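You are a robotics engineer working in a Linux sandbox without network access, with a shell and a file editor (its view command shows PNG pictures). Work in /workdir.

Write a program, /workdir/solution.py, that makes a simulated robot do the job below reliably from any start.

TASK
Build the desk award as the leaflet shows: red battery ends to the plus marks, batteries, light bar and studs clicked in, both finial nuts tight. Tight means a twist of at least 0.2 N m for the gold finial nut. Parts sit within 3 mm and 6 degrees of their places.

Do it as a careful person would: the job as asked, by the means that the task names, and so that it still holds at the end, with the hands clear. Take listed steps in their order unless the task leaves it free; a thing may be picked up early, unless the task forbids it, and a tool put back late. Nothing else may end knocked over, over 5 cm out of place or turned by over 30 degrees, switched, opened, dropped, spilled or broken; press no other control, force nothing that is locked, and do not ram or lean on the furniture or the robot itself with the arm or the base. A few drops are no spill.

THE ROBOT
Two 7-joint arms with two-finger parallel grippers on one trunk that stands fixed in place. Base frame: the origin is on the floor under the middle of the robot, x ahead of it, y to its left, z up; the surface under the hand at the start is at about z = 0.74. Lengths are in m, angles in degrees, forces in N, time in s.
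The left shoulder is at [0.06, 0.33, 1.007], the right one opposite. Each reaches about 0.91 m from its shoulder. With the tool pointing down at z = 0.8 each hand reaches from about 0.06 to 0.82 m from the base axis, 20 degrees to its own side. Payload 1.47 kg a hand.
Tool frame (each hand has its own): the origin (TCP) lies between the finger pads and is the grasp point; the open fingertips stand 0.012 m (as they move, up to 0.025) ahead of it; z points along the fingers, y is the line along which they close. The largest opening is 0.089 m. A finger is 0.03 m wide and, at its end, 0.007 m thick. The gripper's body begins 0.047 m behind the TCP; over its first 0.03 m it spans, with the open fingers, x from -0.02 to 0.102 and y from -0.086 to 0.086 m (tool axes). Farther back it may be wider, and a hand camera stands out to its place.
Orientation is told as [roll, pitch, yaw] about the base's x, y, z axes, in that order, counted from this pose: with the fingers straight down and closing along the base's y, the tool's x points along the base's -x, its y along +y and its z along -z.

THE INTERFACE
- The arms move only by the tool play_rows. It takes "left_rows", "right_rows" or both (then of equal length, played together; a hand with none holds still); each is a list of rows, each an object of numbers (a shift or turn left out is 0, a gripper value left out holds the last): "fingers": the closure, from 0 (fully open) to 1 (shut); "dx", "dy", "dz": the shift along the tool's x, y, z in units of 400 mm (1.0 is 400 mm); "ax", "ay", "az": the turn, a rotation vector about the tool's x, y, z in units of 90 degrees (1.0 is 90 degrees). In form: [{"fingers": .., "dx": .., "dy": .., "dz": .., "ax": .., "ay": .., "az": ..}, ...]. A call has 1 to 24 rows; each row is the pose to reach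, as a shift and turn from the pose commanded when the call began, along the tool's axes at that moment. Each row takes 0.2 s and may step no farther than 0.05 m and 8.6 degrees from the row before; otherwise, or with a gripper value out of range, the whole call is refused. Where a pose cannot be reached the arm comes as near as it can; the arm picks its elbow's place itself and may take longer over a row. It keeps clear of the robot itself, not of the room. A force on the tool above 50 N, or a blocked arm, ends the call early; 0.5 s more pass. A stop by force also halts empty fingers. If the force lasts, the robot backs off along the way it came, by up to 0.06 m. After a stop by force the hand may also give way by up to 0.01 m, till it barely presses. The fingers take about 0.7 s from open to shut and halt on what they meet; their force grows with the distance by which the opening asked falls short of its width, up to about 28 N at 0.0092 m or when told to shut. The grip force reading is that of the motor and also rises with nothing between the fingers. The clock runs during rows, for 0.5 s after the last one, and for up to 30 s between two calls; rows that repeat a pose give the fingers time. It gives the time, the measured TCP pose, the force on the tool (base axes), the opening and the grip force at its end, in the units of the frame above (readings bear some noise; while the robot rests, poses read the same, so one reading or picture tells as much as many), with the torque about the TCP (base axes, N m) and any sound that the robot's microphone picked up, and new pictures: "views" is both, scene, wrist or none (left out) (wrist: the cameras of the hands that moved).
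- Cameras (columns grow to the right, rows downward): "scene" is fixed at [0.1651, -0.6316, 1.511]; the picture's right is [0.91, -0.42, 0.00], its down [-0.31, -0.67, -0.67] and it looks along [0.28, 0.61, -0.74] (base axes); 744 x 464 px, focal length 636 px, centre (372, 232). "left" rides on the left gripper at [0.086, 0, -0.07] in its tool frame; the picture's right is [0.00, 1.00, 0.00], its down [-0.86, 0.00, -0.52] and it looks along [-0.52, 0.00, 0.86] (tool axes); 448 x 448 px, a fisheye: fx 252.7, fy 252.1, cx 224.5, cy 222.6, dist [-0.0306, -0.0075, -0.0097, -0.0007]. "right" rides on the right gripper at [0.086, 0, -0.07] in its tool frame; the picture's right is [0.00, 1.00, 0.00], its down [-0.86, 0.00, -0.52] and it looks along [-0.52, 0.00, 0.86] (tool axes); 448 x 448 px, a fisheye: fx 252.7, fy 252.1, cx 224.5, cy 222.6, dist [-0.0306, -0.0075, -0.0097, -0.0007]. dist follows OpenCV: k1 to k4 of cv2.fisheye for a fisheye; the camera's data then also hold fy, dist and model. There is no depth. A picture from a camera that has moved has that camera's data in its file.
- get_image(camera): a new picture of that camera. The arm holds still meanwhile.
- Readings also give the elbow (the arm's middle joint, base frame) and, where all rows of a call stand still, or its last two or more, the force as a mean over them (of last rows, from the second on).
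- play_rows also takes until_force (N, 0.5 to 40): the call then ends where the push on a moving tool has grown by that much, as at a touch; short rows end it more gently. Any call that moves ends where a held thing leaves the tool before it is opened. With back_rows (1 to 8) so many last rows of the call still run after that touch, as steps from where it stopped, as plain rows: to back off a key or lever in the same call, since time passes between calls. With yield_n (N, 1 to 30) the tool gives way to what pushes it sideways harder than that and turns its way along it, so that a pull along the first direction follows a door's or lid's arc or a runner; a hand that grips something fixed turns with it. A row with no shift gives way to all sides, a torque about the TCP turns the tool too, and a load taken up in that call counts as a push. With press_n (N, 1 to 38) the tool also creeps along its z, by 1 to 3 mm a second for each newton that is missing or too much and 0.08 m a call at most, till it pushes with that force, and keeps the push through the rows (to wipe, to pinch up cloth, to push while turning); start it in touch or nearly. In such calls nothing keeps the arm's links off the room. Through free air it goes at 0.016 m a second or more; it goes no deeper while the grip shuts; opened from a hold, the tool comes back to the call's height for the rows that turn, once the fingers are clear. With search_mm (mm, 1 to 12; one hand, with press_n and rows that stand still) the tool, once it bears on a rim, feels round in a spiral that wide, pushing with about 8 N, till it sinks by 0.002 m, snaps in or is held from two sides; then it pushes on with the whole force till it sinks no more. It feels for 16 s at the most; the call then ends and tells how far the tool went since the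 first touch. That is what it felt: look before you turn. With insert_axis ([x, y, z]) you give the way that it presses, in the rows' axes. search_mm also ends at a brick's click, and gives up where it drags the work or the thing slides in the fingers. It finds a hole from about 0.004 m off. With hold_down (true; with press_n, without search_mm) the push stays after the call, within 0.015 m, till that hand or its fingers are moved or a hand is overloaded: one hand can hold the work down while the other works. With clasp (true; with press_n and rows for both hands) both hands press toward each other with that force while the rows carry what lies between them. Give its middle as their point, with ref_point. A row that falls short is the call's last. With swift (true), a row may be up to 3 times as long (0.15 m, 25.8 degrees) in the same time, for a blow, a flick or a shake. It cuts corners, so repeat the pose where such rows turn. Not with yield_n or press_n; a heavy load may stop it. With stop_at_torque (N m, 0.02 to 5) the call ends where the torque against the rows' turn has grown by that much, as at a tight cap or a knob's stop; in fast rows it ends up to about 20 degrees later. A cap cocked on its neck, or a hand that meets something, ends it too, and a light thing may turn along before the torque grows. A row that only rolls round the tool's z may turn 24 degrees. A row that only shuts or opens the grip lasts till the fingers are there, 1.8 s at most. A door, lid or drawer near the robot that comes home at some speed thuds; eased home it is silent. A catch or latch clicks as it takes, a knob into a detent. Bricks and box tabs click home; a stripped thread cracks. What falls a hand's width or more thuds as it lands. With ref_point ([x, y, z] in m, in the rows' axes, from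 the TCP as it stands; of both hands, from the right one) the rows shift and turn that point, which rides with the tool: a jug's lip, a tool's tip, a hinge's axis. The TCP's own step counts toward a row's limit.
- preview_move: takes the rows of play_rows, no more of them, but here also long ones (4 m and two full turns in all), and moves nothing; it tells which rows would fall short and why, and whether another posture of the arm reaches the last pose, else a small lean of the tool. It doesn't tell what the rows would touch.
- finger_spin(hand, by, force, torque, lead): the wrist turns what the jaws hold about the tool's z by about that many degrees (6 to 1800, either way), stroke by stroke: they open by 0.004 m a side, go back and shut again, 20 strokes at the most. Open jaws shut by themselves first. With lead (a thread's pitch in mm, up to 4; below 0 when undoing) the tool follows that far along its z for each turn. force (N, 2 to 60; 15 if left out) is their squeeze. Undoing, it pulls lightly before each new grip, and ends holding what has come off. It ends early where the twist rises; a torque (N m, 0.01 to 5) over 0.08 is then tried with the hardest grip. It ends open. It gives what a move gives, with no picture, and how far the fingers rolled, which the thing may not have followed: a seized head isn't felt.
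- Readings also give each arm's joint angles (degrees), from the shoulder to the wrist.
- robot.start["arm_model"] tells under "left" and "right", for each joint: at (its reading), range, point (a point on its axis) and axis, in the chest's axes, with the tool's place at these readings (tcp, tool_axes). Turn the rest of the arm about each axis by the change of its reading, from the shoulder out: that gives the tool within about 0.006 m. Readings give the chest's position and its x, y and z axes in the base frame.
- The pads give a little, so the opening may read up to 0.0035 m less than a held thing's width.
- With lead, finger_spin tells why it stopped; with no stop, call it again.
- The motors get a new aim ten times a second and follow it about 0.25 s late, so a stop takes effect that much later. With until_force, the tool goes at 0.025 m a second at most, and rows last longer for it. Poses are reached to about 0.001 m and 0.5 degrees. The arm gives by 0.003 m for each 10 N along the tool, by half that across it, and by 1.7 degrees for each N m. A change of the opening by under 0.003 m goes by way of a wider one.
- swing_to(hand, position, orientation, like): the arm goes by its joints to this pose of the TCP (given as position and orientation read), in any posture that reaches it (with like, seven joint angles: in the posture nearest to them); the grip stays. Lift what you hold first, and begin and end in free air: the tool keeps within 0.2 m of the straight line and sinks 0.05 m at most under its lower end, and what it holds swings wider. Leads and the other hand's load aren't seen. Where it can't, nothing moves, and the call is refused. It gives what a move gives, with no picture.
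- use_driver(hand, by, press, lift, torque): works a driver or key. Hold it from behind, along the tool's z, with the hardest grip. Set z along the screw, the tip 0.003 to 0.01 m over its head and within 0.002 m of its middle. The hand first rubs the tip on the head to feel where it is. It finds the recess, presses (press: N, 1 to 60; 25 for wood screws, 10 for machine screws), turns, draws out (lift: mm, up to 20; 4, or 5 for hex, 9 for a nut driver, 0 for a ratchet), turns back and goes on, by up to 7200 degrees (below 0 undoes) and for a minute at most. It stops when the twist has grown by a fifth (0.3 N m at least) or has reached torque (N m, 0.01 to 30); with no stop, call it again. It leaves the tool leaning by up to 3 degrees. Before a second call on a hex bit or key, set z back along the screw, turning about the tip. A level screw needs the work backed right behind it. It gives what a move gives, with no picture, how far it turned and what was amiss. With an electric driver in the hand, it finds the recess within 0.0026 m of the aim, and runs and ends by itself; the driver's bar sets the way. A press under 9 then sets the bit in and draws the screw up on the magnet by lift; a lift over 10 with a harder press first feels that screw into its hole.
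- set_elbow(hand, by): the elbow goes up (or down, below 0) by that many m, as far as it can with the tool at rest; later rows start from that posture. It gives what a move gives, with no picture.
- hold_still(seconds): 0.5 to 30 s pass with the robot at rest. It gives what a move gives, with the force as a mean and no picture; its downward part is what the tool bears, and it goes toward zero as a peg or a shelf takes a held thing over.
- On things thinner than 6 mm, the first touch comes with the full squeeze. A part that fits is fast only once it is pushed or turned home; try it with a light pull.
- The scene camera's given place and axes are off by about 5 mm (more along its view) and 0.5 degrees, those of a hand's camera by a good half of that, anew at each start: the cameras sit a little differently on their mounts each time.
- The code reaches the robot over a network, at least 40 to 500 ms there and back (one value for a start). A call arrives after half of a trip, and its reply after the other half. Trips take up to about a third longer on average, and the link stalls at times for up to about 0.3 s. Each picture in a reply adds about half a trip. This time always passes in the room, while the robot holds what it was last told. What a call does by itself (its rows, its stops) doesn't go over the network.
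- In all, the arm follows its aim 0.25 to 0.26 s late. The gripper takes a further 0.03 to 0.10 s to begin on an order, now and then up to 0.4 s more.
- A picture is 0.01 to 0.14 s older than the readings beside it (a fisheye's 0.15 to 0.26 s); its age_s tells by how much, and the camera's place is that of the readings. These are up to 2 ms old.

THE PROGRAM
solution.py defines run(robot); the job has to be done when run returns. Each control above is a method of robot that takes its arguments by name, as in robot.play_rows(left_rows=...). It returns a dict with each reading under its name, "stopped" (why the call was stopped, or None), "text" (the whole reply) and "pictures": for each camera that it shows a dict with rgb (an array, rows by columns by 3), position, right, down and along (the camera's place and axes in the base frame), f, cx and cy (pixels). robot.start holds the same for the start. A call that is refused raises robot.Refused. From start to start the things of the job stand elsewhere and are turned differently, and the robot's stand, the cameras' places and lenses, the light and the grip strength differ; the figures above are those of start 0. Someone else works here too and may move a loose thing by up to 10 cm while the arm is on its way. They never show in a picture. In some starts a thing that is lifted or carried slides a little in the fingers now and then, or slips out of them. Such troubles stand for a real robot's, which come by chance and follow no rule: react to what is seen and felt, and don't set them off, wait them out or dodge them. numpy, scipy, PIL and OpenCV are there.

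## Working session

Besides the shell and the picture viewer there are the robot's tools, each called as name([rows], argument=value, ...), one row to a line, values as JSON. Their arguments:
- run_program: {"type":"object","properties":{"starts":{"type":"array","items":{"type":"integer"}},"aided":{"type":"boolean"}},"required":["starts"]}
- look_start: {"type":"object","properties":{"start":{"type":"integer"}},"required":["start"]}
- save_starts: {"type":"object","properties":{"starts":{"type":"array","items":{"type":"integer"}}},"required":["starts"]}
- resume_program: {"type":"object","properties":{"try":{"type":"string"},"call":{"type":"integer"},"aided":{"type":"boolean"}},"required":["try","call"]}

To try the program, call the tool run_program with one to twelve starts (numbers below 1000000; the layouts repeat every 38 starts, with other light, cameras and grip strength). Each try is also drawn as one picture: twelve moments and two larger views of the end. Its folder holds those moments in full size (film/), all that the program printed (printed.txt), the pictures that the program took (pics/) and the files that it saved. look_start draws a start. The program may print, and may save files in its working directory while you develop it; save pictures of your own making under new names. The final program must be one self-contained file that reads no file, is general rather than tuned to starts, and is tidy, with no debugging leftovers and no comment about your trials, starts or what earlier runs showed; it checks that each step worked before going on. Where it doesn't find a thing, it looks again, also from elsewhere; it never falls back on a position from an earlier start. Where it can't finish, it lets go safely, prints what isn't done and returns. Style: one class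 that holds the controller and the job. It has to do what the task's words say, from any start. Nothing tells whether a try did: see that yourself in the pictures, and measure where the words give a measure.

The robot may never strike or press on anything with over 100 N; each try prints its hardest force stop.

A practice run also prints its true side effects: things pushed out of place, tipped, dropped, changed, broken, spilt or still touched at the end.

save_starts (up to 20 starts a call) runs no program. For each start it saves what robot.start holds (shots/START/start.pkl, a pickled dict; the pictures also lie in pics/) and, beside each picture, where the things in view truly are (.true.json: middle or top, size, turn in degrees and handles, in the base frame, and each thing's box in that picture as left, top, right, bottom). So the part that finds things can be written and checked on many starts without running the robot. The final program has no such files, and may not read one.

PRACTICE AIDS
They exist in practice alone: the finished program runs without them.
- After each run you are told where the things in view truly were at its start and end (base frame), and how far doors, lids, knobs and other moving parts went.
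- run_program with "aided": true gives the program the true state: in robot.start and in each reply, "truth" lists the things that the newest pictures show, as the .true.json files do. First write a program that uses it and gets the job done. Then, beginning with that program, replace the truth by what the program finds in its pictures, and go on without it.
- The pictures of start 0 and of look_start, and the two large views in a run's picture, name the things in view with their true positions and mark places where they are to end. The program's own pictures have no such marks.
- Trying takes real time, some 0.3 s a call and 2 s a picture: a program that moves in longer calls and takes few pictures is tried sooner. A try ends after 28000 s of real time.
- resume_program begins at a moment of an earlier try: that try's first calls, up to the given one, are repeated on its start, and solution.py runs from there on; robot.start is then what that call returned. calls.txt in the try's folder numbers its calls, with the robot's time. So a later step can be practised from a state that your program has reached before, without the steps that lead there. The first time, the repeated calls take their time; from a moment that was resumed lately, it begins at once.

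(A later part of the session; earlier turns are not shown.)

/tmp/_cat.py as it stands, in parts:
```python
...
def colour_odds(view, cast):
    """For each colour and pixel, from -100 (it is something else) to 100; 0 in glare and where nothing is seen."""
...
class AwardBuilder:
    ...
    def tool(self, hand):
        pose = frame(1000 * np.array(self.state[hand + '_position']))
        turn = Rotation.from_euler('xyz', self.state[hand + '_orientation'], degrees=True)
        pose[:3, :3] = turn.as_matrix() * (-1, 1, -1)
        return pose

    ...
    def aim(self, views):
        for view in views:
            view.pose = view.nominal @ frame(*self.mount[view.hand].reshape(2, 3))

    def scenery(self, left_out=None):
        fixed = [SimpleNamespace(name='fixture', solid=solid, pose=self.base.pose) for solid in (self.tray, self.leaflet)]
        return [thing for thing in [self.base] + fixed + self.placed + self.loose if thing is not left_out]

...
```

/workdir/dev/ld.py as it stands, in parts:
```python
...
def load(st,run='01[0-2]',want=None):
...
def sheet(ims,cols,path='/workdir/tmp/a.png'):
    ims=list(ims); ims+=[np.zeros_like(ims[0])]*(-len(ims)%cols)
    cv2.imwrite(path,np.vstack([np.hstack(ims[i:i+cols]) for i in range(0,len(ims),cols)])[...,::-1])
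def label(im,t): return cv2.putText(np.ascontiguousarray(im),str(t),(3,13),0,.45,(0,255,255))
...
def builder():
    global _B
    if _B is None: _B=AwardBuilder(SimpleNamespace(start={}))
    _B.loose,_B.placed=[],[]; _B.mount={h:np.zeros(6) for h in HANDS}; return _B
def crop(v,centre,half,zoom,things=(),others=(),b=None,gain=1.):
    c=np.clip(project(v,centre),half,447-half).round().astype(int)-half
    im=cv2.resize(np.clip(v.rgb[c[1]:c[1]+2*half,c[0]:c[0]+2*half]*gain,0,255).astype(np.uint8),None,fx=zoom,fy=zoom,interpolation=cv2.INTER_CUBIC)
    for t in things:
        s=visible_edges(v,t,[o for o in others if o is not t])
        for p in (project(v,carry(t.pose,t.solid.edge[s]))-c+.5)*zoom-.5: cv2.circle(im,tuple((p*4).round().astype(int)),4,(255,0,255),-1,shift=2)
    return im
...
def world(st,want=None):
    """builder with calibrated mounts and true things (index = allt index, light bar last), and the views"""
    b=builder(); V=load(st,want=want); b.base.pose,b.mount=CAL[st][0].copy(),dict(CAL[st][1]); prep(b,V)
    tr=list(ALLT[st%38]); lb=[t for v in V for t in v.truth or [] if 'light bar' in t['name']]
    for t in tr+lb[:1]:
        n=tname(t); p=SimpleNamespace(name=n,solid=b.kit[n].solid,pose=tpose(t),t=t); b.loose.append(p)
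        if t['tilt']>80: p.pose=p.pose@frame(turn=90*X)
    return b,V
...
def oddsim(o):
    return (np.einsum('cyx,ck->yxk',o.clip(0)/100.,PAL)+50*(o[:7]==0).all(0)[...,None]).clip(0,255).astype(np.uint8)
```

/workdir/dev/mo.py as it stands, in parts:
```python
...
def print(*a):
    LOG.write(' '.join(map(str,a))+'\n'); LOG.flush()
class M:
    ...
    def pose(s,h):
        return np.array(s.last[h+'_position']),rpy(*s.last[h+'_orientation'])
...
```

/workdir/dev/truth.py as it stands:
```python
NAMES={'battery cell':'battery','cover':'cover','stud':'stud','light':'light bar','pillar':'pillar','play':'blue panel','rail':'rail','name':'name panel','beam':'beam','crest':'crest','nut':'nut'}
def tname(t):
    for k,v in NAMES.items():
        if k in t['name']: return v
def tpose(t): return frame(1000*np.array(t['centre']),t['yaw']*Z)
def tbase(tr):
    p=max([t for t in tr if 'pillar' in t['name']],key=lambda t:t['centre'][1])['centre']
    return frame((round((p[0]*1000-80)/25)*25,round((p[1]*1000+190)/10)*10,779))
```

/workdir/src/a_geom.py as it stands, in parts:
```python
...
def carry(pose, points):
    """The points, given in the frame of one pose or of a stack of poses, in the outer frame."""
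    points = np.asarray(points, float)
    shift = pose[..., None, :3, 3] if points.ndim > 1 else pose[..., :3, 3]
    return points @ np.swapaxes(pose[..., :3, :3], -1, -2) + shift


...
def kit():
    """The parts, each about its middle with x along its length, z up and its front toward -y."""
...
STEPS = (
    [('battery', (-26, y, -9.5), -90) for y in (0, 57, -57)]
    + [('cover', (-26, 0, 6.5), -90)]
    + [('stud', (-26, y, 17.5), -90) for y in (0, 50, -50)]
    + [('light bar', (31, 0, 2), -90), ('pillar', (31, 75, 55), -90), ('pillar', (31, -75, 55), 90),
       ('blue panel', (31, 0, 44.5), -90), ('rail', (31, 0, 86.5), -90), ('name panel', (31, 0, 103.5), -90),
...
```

```bash
cd /workdir && cat >> dev/ld.py <<'E'
def pickles(path):
    f=open(path,'rb'); out=[]
    while True:
        try: out.append(pickle.load(f))
        except Exception: return out
_RUN={}
def moment(run,st,n):
    """builder in the state it had at view n of a job run, and that view"""
    d='/workdir/runs/%03d_start%d'%(run,st)
    if d not in _RUN: _RUN.clear(); _RUN[d]=pickles(d+'/views.pkl'),pickles(d+'/world.pkl')
    V,W=_RUN[d]; w=W[n]; b=builder(); last=W[-1]
    b.mount,b.cast,b.base.pose=dict(w['mount'] if w['base'] is not None else last['mount']),last['cast'],last['base'].copy() if w['base'] is None else w['base'].copy()
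    mk=lambda n,p,**k:SimpleNamespace(name=n,solid=b.kit[n].solid,pose=p,**k)
    b.loose=[mk(*x) for x in w['loose']]; b.placed=[mk(*x,step=s) for x,s in zip(w['placed'],STEPS)]; b.spots=[]; b.blame={}
    v=getview(b,n)
    b.held={h:x and mk(x[0],v.tool@x[1],grip=x[1],width=x[2]) for h,x in w['held'].items()}
    return b,v
def getview(b,n):
    d=dict(list(_RUN.values())[0][0][n]); d['rgb']=cv2.imdecode(d['rgb'],1); v=SimpleNamespace(**d)
    v.smooth=cv2.GaussianBlur(v.rgb.astype(np.float32),(0,0),0.6); v.odds=None; v.masks={}; b.aim([v]); return v
def oddsview(b,v):
    w=SimpleNamespace(**v.__dict__); w.rgb=oddsim(colour_odds(v,b.cast[v.hand]).reshape(9,448,448)); return w
E
cat > /tmp/v.py <<'E'
exec(open('/workdir/dev/ld.py').read())
ims=[]
for n in (19,37,46,53,59,66,79,86,92,98):
    b,v=moment(13,31,n); l=b.held[v.hand]
    ims+=[label(crop(v,carry(v.tool,(0,0,25)),128,1,[l],b.scenery()),n)]
for n in (97,101):
    b,v=moment(13,31,n); l=[p for p in b.loose if p.name=='name panel'][0]
    ims+=[label(crop(v,l.pose[:3,3],128,1,[l],b.scenery()),n),crop(oddsview(b,v),l.pose[:3,3],128,1)]
b,v=moment(13,31,102); l=[p for p in b.loose if p.name=='name panel'][0]; ims+=[crop(v,l.pose[:3,3],128,1)]
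sheet(ims,5)
E
timeout 200 python /tmp/v.py; sed -n 266,269p runs/013_start31/calls.txt | cut -c1-400; python - <<'E'
import pickle
s=pickle.load(open('/workdir/shots/0/start.pkl','rb'))
for h in('left','right'):
    for j in s['arm_model'][h]['joints'] if 'joints' in s['arm_model'][h] else s['arm_model'][h].items(): print(h,j)
E
```

```text
266 612.7 s play_rows
267 615.5 s play_rows
268 617.5 s play_rows
269 618.5 s play_rows
left ('at', [-23.04, -14.57, 11.29, 115.88, 2.88, 78.43, 167.32])
left ('range', [[-175.0, 175.0], [-116.0, 118.0], [-175.0, 175.0], [-3.0, 181.0], [-175.0, 175.0], [-95.0, 178.0], [-175.0, 175.0]])
left ('point', [[0.06, 0.33, 0.0], [0.06, 0.33, 0.0], [-0.0078, 0.3012, 0.2836], [0.0421, 0.3112, 0.2965], [0.3854, 0.3845, 0.3036], [0.3854, 0.3845, 0.3036], [0.4596, 0.4012, 0.2066]])
left ('axis', [[0.0, 0.0, -1.0], [-0.3914, 0.9202, 0.0], [0.2314, 0.0984, -0.9679], [-0.2095, 0.9766, 0.0492], [-0.9558, -0.2151, 0.2006], [-0.2196, 0.9756, -0.0001], [0.0, 0.0001, 1.0]])
left ('slides', [False, False, False, False, False, False, False])
left ('tcp', [0.4596, 0.4012, 0.0568])
left ('tool_axes', [[-1.0, -0.0002, 0.0], [-0.0002, 1.0, -0.0001], [0.0, -0.0001, -1.0]])
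right ('at', [36.88, -6.28, 5.17, 109.14, 0.58, 77.1, -138.13])
right ('range', [[-175.0, 175.0], [-116.0, 118.0], [-175.0, 175.0], [-3.0, 181.0], [-175.0, 175.0], [-95.0, 178.0], [-175.0, 175.0]])
right ('point', [[0.06, -0.33, 0.0], [0.06, -0.33, 0.0], [0.0344, -0.3492, 0.2912], [0.0731, -0.3143, 0.297], [0.334, -0.0792, 0.2961], [0.334, -0.0792, 0.2961], [0.3906, -0.0284, 0.1991]])
right ('axis', [[0.0, 0.0, 1.0], [-0.6001, 0.7999, 0.0], [-0.0875, -0.0656, 0.994], [-0.6694, 0.7429, -0.0099], [0.7257, 0.6509, -0.2231], [-0.6677, 0.7444, 0.0], [0.0001, 0.0001, -1.0]])
right ('slides', [False, False, False, False, False, False, False])
right ('tcp', [0.3906, -0.0284, 0.0493])
right ('tool_axes', [[-1.0, -0.0003, -0.0001], [-0.0003, 1.0, 0.0001], [0.0001, 0.0001, -1.0]])
```

View /workdir/tmp/a.png

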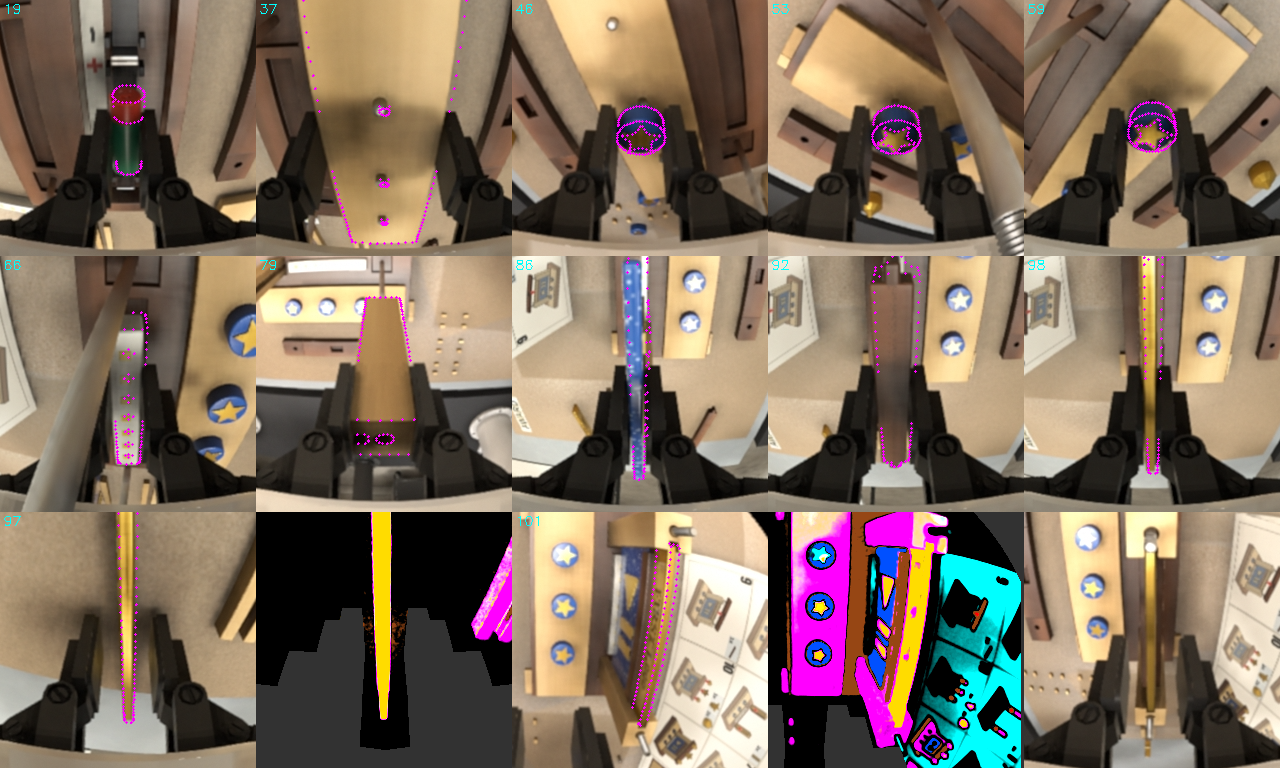

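```bash
cd /workdir; wc -l src/*.py dev/*.py; cat dev/mk.sh
```

```text
   363 src/a_geom.py
   176 src/a_pict.py
   127 src/b_motion.py
   224 src/c_plan.py
    75 src/d_look.py
    68 src/e_see.py
   174 src/f_find.py
   112 src/g_hold.py
    92 src/h_fit.py
    76 src/i_job.py
     4 src/z_run.py
    45 dev/cam.py
    23 dev/devbase.py
    24 dev/epi_data.py
    61 dev/epi_job.py
    39 dev/fit0.py
    67 dev/fitbase.py
    75 dev/ld.py
    86 dev/mo.py
    17 dev/pv.py
    12 dev/t_cal.py
    25 dev/t_cal2.py
    14 dev/t_close.py
    38 dev/t_col.py
    47 dev/t_dim.py
    21 dev/t_find.py
     5 dev/t_geom.py
    21 dev/t_plan.py
    28 dev/t_train.py
     8 dev/truth.py
    10 dev/vz.py
  2157 total
#!/bin/bash
# mk.sh [epilogue]  -> solution.py
cd /workdir
if [ -z "$1" ]; then cat src/[a-z]_*.py > solution.py
else (echo "import os; os.environ['OMP_NUM_THREADS']=os.environ['OPENBLAS_NUM_THREADS']='1'"; cat src/[a-y]_*.py dev/devbase.py dev/epi_$1.py) > solution.py; fi
python -m py_compile solution.py && wc -l solution.py
```

```bash
cd /workdir; cat src/a_geom.py
```

```text
"""Builds the desk award with both arms, guided by the two hand cameras.

Lengths are in mm and angles in degrees; a pose is a 4 x 4 matrix in the robot's base frame.
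"""

import functools
import math
from types import SimpleNamespace

import cv2
import numpy as np
from scipy.spatial import ConvexHull
from scipy.spatial.transform import Rotation

X, Y, Z = np.eye(3)


# ---------------------------------------------------------------- poses

def frame(position=(0, 0, 0), turn=(0, 0, 0)):
    pose = np.eye(4)
    pose[:3, :3] = cv2.Rodrigues(np.radians(np.array(turn, float)))[0]
    pose[:3, 3] = position
    return pose


def turn_of(pose):
    return Rotation.from_matrix(pose[:3, :3]).as_rotvec(degrees=True)


def inverse(pose):
    back = np.eye(4)
    back[:3, :3] = pose[:3, :3].T
    back[:3, 3] = -pose[:3, 3] @ pose[:3, :3]
    return back


def carry(pose, points):
    """The points, given in the frame of one pose or of a stack of poses, in the outer frame."""
    points = np.asarray(points, float)
    shift = pose[..., None, :3, 3] if points.ndim > 1 else pose[..., :3, 3]
    return points @ np.swapaxes(pose[..., :3, :3], -1, -2) + shift


def moved(pose, shift):
    pose = pose.copy()
    pose[..., :3, 3] += shift
    return pose


def length(vectors):
    return np.sqrt(np.sum(np.square(vectors), axis=-1))


def unit(vectors):
    return vectors / (length(vectors)[..., None] + 1e-12)


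def wrap(angle):
    return (angle + 180) % 360 - 180


def bearing(vector):
    return np.degrees(np.arctan2(vector[..., 1], vector[..., 0]))


def slant(vectors):
    """The angle between unit vectors and straight up."""
    return np.degrees(np.arccos(np.clip(vectors[..., 2], -1, 1)))


def turn_between(start, end):
    """The shortest turn that takes one unit vector to another."""
    return unit(np.cross(start, end) + 1e-9 * X) * np.degrees(np.arccos(np.clip(start @ end, -1, 1)))


def tool_pose(position, heading, lean=(0, 0, 0)):
    """A tool that points down with its camera toward the heading, and is then leaned."""
    return frame(position, lean) @ frame(turn=heading * Z) @ frame(turn=180 * X)


def heading_and_lean(tool):
    lean = turn_between(Z, -tool[:3, 2])
    return float(bearing(frame(turn=-lean)[:3, :3] @ tool[:3, 0])), lean


# ---------------------------------------------------------------- shapes

GREEN, RED, BLUE, GOLD, MAPLE, WALNUT, WHITE, DARK, STEEL = range(9)


def convex(corners, colour=-1):
    corners = np.array(corners, float)
    hull = ConvexHull(corners)
    normals = hull.equations[:, :3]
    edges = [(*corners[np.delete(hull.simplices[i], k)], normals[i], normals[j])
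             for i, beside in enumerate(hull.neighbors) for k, j in enumerate(beside)
             if j > i and normals[i] @ normals[j] < 0.9999]
    rim = np.vstack([corners] + [np.linspace(a, b, int(length(b - a) / 20) + 2)[1:-1] for a, b, *_ in edges])
    return SimpleNamespace(colour=colour, planes=np.unique(hull.equations.round(5), axis=0), edges=edges,
                           corners=corners, rim=rim, triangles=corners[hull.simplices], normals=normals)


def prism(outline, span, colour=-1, axis=2):
    return convex([np.insert(np.array(point, float), axis, end) for point in outline for end in span], colour)


def box(xs, ys, zs, colour=-1):
    return prism([(x, y) for x in xs for y in ys], zs, colour)


def circle(radius, centre=(0, 0), sides=24):
    angles = np.radians(np.arange(sides) * 360 / sides)
    return np.stack([np.cos(angles), np.sin(angles)], 1) * radius + centre


def star(outer, inner, centre, span, colour, axis):
    tips, notches = circle(outer, sides=10)[:, ::-1], circle(inner, sides=10)[:, ::-1]
    return [prism(np.array([tips[k], notches[k - 1], notches[k + 1], -0.3 * notches[k]]) + centre, span, colour, axis)
            for k in range(0, 10, 2)]


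def around(centre, size):
    return centre - size / 2, centre + size / 2


def material(solid, points):
    """The colour of the stuff at each point, or -1 for air."""
    found = np.full(points.shape[:-1], -1)
    for block in solid.blocks + solid.hollows:
        found[(points @ block.planes[:, :3].T + block.planes[:, 3]).max(-1) < 0] = block.colour
    return found


def shape(blocks, hollows=(), step=3.0):
    """A union of convex blocks less convex hollows, with points sampled on its faces and its edges."""
    solid = SimpleNamespace(blocks=list(blocks), hollows=list(hollows))
    faces, edges = [], []
    for block in solid.blocks + solid.hollows:
        sign = 1 if block.colour >= 0 else -1
        for (a, b, c), normal in zip(block.triangles, block.normals):
            count = math.ceil(length(np.cross(b - a, c - a)) / step ** 2)
            u, v = (np.outer([0.754878, 0.569840], np.arange(count) + len(faces)) + 0.5) % 1
            u, v = np.where(u + v > 1, [1 - u, 1 - v], [u, v])
            faces += [[a + i * (b - a) + j * (c - a), sign * normal] for i, j in zip(u, v)]
        for a, b, one, other in block.edges:
            count = max(1, round(length(b - a) / step))
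            edges += [[a + (b - a) * (k + 0.5) / count, unit(b - a), sign * one, sign * other] for k in range(count)]
    skin, normals = np.array(faces).transpose(1, 0, 2)
    colours = material(solid, skin - 0.05 * normals)
    bare = (colours >= 0) & (material(solid, skin + 0.05 * normals) < 0)
    solid.skin, solid.normals, solid.colours = skin[bare], normals[bare], colours[bare]
    solid.outer = np.flatnonzero(material(SimpleNamespace(blocks=solid.blocks, hollows=[]), solid.skin + 0.05 * solid.normals) < 0)
    solid.area = len(solid.outer) * step ** 2 / 2

    points, tangents, one, other = np.array(edges).transpose(1, 0, 2)
    ring = circle(1, sides=24)[1::2]
    ring = ring[:, :1] * one[:, None] + ring[:, 1:] * np.cross(tangents, one)[:, None]
    stuff = material(solid, points[:, None] + 0.3 * ring)
    air = (stuff < 0).sum(1)
    rounded = np.sum(one * other, 1) > 0.8
    two_coloured = stuff.max(1) != np.where(stuff < 0, 99, stuff).min(1)
    real = (air > 0) & (air < 12) & ((air != 6) | two_coloured | rounded)
    real[np.setdiff1d(np.arange(len(points)), np.unique(points.round(1), axis=0, return_index=True)[1])] = False
    solid.edge, solid.tangent, solid.rounded = points[real], tangents[real], rounded[real]
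    solid.sides = np.stack([one, other], 1)[real]
    solid.outward = unit(np.sum(ring * (stuff < 0)[..., None], 1))[real]
    solid.cloud = np.vstack([solid.skin[::2], solid.edge])
    corners = np.vstack([block.corners for block in solid.blocks])
    solid.corners = corners[ConvexHull(corners).vertices]
    solid.bounds = np.stack([corners.min(0), corners.max(0)])
    return solid


# ---------------------------------------------------------------- the kit

def half_turns(*axes):
    return [frame()] + [frame(turn=180 * axis) for axis in axes]


def steps_about(axis, count):
    return [frame(turn=axis * 360 * k / count) for k in range(count)]


def pinch(axis, width, spots, bites, fitting=True):
    """Grips across an axis of a part: the pads cover one of the spots, their tips a bite past it."""
    return SimpleNamespace(axis=np.array(axis, float), width=width, spots=spots, bites=bites, fitting=fitting)


def kit():
    """The parts, each about its middle with x along its length, z up and its front toward -y."""
    along = lambda z, *xs: [(x, 0, z) for x in xs]
    level = lambda angle: (math.cos(math.radians(angle)), math.sin(math.radians(angle)), 0)
    part = lambda solid, alike, pinches, **more: SimpleNamespace(
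        **{'solid': solid, 'alike': alike, 'pinches': pinches, 'tilts': 31, 'centred': False, 'rolls': (0,), 'clicks': 0,
           'slack': 1.8, 'guises': [frame()], **more})
    return {
        'battery': part(
            shape([prism(circle(7), (-25, 13), GREEN, 0), prism(circle(7), (13, 24.2), RED, 0)], step=2.5),
            steps_about(X, 60), [pinch(Y, 14, along(0, 0), (4, 2.5)), pinch(Y, 14, along(0, -14, 14), (4, 2), False),
                                 pinch(X, 50, along(0, 0), (4, 1.5), False)],
            tilts=9, centred=True, clicks=12),
        'cover': part(
            shape([box((-108, 108), (-28, 28), (-6.5, 5.5), MAPLE)]
                  + [box((-99, 99), around(y, 4), (-11.5, -6), MAPLE) for y in (-21, 21)]
                  + [prism(circle(2, (x, 0), 12), (5, 11.5), STEEL) for x in (-50, 0, 50)], step=6),
            half_turns(Z), [pinch(Y, 56, along(0, 0, -25, 25), (4, 2)), pinch(Y, 56, along(0, -55, 55), (4,), False)],
            guises=half_turns(X)),
        'stud': part(
            shape([prism(circle(11.8), (-5.5, 5.7), BLUE)] + star(10.3, 5.1, (0, 0), (4, 6.6), GOLD, 2),
                  [prism(circle(2.5, sides=12), (-5.5, 2))], step=2),
            steps_about(Z, 5), [pinch(level(angle), 24, along(0, 0), (3.8, 2, -0.7)) for angle in range(0, 36, 9)],
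            clicks=10, guises=[flip @ turn for flip in half_turns(X) for turn in steps_about(Z, 20)[:4]]),
        'light bar': part(
            shape([box((-54, 54), (-7.5, 7.5), (-8, 8), WHITE)]
                  + [box(around(x, 4.5), around(0, 4.5), (7, 8), GOLD) for x in range(-42, 43, 14)], step=4),
            half_turns(Z), [pinch(Y, 15, along(4, 18, 15, 21), (2.5,)), pinch(Y, 15, along(0, 0, -38, 38), (4,), False),
                            pinch(Z, 16, along(0, -38, 38), (4,), False)],
            tilts=1, centred=True, rolls=(-6, 6), clicks=22, slack=6.5),
        'pillar': part(
            shape([box((-13, 13), (-13, 13), (-60, 60), MAPLE)],
                  [box((7, 13), (-3.6, 3.6), (-60, 60)), prism(circle(3.7, sides=12), (-60, 60))], step=4),
            half_turns(X), [pinch(axis, 26, [(0, 0, 40)], (14, 22, 8)) for axis in (Y, X)]
            + [pinch(axis, 26, [(0, 0, -40), (0, 0, 0)], (8,), False) for axis in (Y, X)],
            guises=steps_about(Z, 12)),
        'blue panel': part(
            shape([box((-67.5, 67.5), (-2, 4), (-35, 35), BLUE),
                   prism([(-38, -17), (-38, 21), (-6, 2)], (-3.8, -1), GOLD, 1)]
                  + [box(around(x, 10), (-3.8, -1), (-16.7, 21), GOLD) for x in (10, 29)], step=5),
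            [frame()], [pinch(Y, 8, along(25, 0), (12, 6)), pinch(Z, 70, along(0, -45, 45), (3,), False)],
            guises=[frame(Y) @ flip @ frame(-Y) for flip in half_turns(X, Y, Z)]),
        'rail': part(
            shape([box((-60.4, 60.4), (-8, 8), (-6.5, 6.5), WALNUT), box((-67.5, 67.5), (-3, 3), (-6.5, 6.5), WALNUT)], step=4),
            half_turns(Z, X, Y), [pinch(Y, 16, along(0, 0, -20, 20), (4, 1)), pinch(Y, 16, along(0, -44, 44), (4,), False),
                                  pinch(Z, 13, along(0, -44, 44), (5,), False)],
            guises=steps_about(X, 4)[:2]),
        'name panel': part(
            shape([box((-67.5, 67.5), (-3, 3), (-10.5, 10.5), GOLD)], step=4),
            half_turns(Z), [pinch(Y, 6, along(4, 0, -20, 20), (9, 3)), pinch(Y, 6, along(0, -48, 48), (7,), False),
                            pinch(Z, 21, along(0, -48, 48), (2,), False)],
            guises=[frame(x * X) for x in (0, -5, 5, -10, 10, -15, 15)]),
        'beam': part(
            shape([box((-98, 98), (-15, 15), (-7, 7), WALNUT)],
                  [box((-10.6, 10.6), (-5.7, 5.7), (-3, 7))] + [prism(circle(3.7, (x, 0), 12), (-7, 7)) for x in (-75, 75)], step=4),
            half_turns(Z), [pinch(Y, 30, along(0, 0, -20, 20), (4.5, 2)), pinch(Y, 30, along(0, -60, 60), (4.5,), False),
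                            pinch(Z, 14, along(0, -60, 60), (8,), False)],
            guises=half_turns(X)),
        'crest': part(
            shape(star(27, 12.5, (0, 4.5), (-5, 5), GOLD, 1)
                  + [box((-9.5, 9.5), (-5, 5), (-31.5, -19), GOLD), box((-5, 5), (-5, 5), (-20, 0), GOLD)], step=2.5),
            half_turns(Z), [pinch(Y, 10, along(8, 0), (8, 2)), pinch(X, 18, along(-28, 0), (3.5,), False)]),
        'nut': part(
            shape([convex([(*point, z) for radius, z in ((13.5, -14), (13.5, 2), (2, 14.2))
                           for point in circle(radius, sides=12)], GOLD)],
                  [prism(circle(3.5, sides=12), (-14, -2))], step=2),
            steps_about(Z, 36), [pinch(Y, 26.5, along(-6, 0), (5, 1.5))], tilts=1, centred=True, slack=7.7),
    }


def award_base():
    """The base and its two rods, about the middle of its top face."""
    return shape(
        [box((-60, 60), (-115, 115), (-30, 0), WALNUT), box(around(-8.6, 12.6), (-85, 85), (-18, -16.5), WHITE)]
        + [prism(circle(2.75, (31, y), 12), (-6, 137), STEEL) for y in (-75, 75)],
        [box(around(-26, 48), (-100, 100), (-16.5, 0)), box(around(31, 16.5), (-55, 55), (-6, 0))]
        + [box(around(31, 28), around(y, 28), (-5, 0)) for y in (-75, 75)], step=6)


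def tray():
    """What is fixed to the mat round the base: pegs, stands and corner stops."""
    blocks = [box(around(x + side, 5), around(y, 8), (-30, -25), MAPLE)
              for x in (-68, -119, -169) for side in (-10.5, 10.5) for y in (-176, -214)]
    blocks += [box(around(x + side, 8), around(y, span), (-30, -19.5), MAPLE)
               for x, y, span, apart in ((5, 250, 100, 7.5), (74, 250, 100, 8.5), (25, -330, 30, 9.5))
               for side in (-apart, apart)]
    blocks += [box((x * sx, 71 * sx), (y * sy, 126 * sy), (-30, -20), MAPLE)
               for sx in (-1, 1) for sy in (-1, 1) for x, y in ((61, 96), (41, 116))]
    return shape(blocks, step=5)


def leaflet():
    """The leaflet on its stand, behind the base."""
    return shape([prism([(124, -30), (276, 232), (322, -30)], (-345, 79), WHITE, 1)], step=60)


# The leaflet's steps: the part, its place from the middle of the base's top face, its turn about the upright.
STEPS = (
    [('battery', (-26, y, -9.5), -90) for y in (0, 57, -57)]
    + [('cover', (-26, 0, 6.5), -90)]
    + [('stud', (-26, y, 17.5), -90) for y in (0, 50, -50)]
    + [('light bar', (31, 0, 2), -90), ('pillar', (31, 75, 55), -90), ('pillar', (31, -75, 55), 90),
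       ('blue panel', (31, 0, 44.5), -90), ('rail', (31, 0, 86.5), -90), ('name panel', (31, 0, 103.5), -90),
       ('beam', (31, 0, 122), -90), ('crest', (31, 0, 150.5), -90)]
    + [('nut', (31, y, 143), -90) for y in (75, -75)])

TIGHT, THREAD_PITCH = 0.3, 1.0
BASE_TOP, MAT_TOP, TABLE_TOP = 779.0, 749.0, 740.0
MAT = ((-210, 320), (-368, 368))
LEAFLET = SimpleNamespace(foot=127, ys=(-343, 77), run=149, rise=257)
MAP_CORNER, MAP_SIZE = np.array([100, -680]), (800, 1340)
MARGINS = np.array([1, 3, 6, 14])

# ---------------------------------------------------------------- the robot

HANDS = ('left', 'right')
SIDE = {'left': 1, 'right': -1}
SHOULDER = {hand: np.array([60.0, 330 * SIDE[hand], 1007]) for hand in HANDS}
WIDEST = 88.8
CAMERA = np.array([86.0, 0, -70])


def tip_reach(opening):
    """How far the fingertips stand ahead of the TCP."""
    return math.sqrt(55 ** 2 - (opening / 2 - 9.0) ** 2) - 30.0


def hand_boxes(opening, shut=None):
    """Boxes (low and high corner, for y >= 0) round a hand whose fingers may close from opening to shut."""
    shut = opening if shut is None else shut
    inner, outer, tip, back = shut / 2, opening / 2, tip_reach(shut), tip_reach(opening)
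    swing = math.asin((outer - 9.0) / 55) + math.radians(25)
    return np.array([
        [(-15, inner, back - 9), (15, outer + 7, tip)],
        [(-15, inner, back - 36), (15, outer + 14, tip - 9)],
        [(-18, inner, back - 52), (18, outer + 24, tip - 32)],
        [(-18, inner, back - 70), (18, outer + 34, tip - 50)],
        [(-20, 20, -100), (20, 44 + 48 * math.sin(swing), -82 + 48 * math.cos(swing))],
        [(-24, -1, -80), (24, 42, -47)],
        [(-37, -1, -150), (37, 54, -70)],
        [(-56, -1, -123), (-30, 30, -82)],
        [(72, -1, -102), (112, 13, -64)],
        [(36, -1, -130), (80, 4, -85)],
        [(-55, -1, -330), (55, 55, -150)]], float)


@functools.lru_cache(64)
def hand_points(opening, shut, coarse=False):
    """Points on the faces of the hand's boxes; coarse: only on the fingertips and the outer corners."""
    points = []
    steps = (5, 99, 99, 99, 99, 99, 99, 99, 99, 99, 999) if coarse else (3, 5, 6, 6, 6, 6, 7, 6, 5, 4, 14)
    for (low, high), step in zip(hand_boxes(opening, shut), steps):
        axes = [np.linspace(a, b, math.ceil((b - a) / step) + 1) for a, b in zip(low, high)]
        grid = np.stack(np.meshgrid(*axes), -1).reshape(-1, 3)
        outer = (grid[:, 2] == high[2]) if coarse else (grid == high).any(1) | (grid == low)[:, :2].any(1)
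        points.append(grid[outer & (grid[:, 1] >= -1)])
    points = np.vstack(points)
    return np.vstack([points, points * (1, -1, 1)])


def gap(boxes, pose, points):
    """How near the points come to the boxes of a hand at this pose."""
    x, y, z = carry(inverse(pose), points).T
    apart = [np.maximum(boxes[:, 0, k, None] - values, values - boxes[:, 1, k, None])
             for k, values in enumerate((x, np.abs(y), z))]
    return float(np.maximum(np.maximum(apart[0], apart[1]), apart[2]).min())


def leeway(relief, points):
    """The least height of the points over each layer of a height map."""
    x = np.clip((points[..., 0] - MAP_CORNER[0] + 0.5).astype(int), 0, MAP_SIZE[0] - 1)
    y = np.clip((points[..., 1] - MAP_CORNER[1] + 0.5).astype(int), 0, MAP_SIZE[1] - 1)
    return (points[..., 2] - 0.1 * relief.reshape(len(relief), -1)[:, x * MAP_SIZE[1] + y]).min(-1)
```

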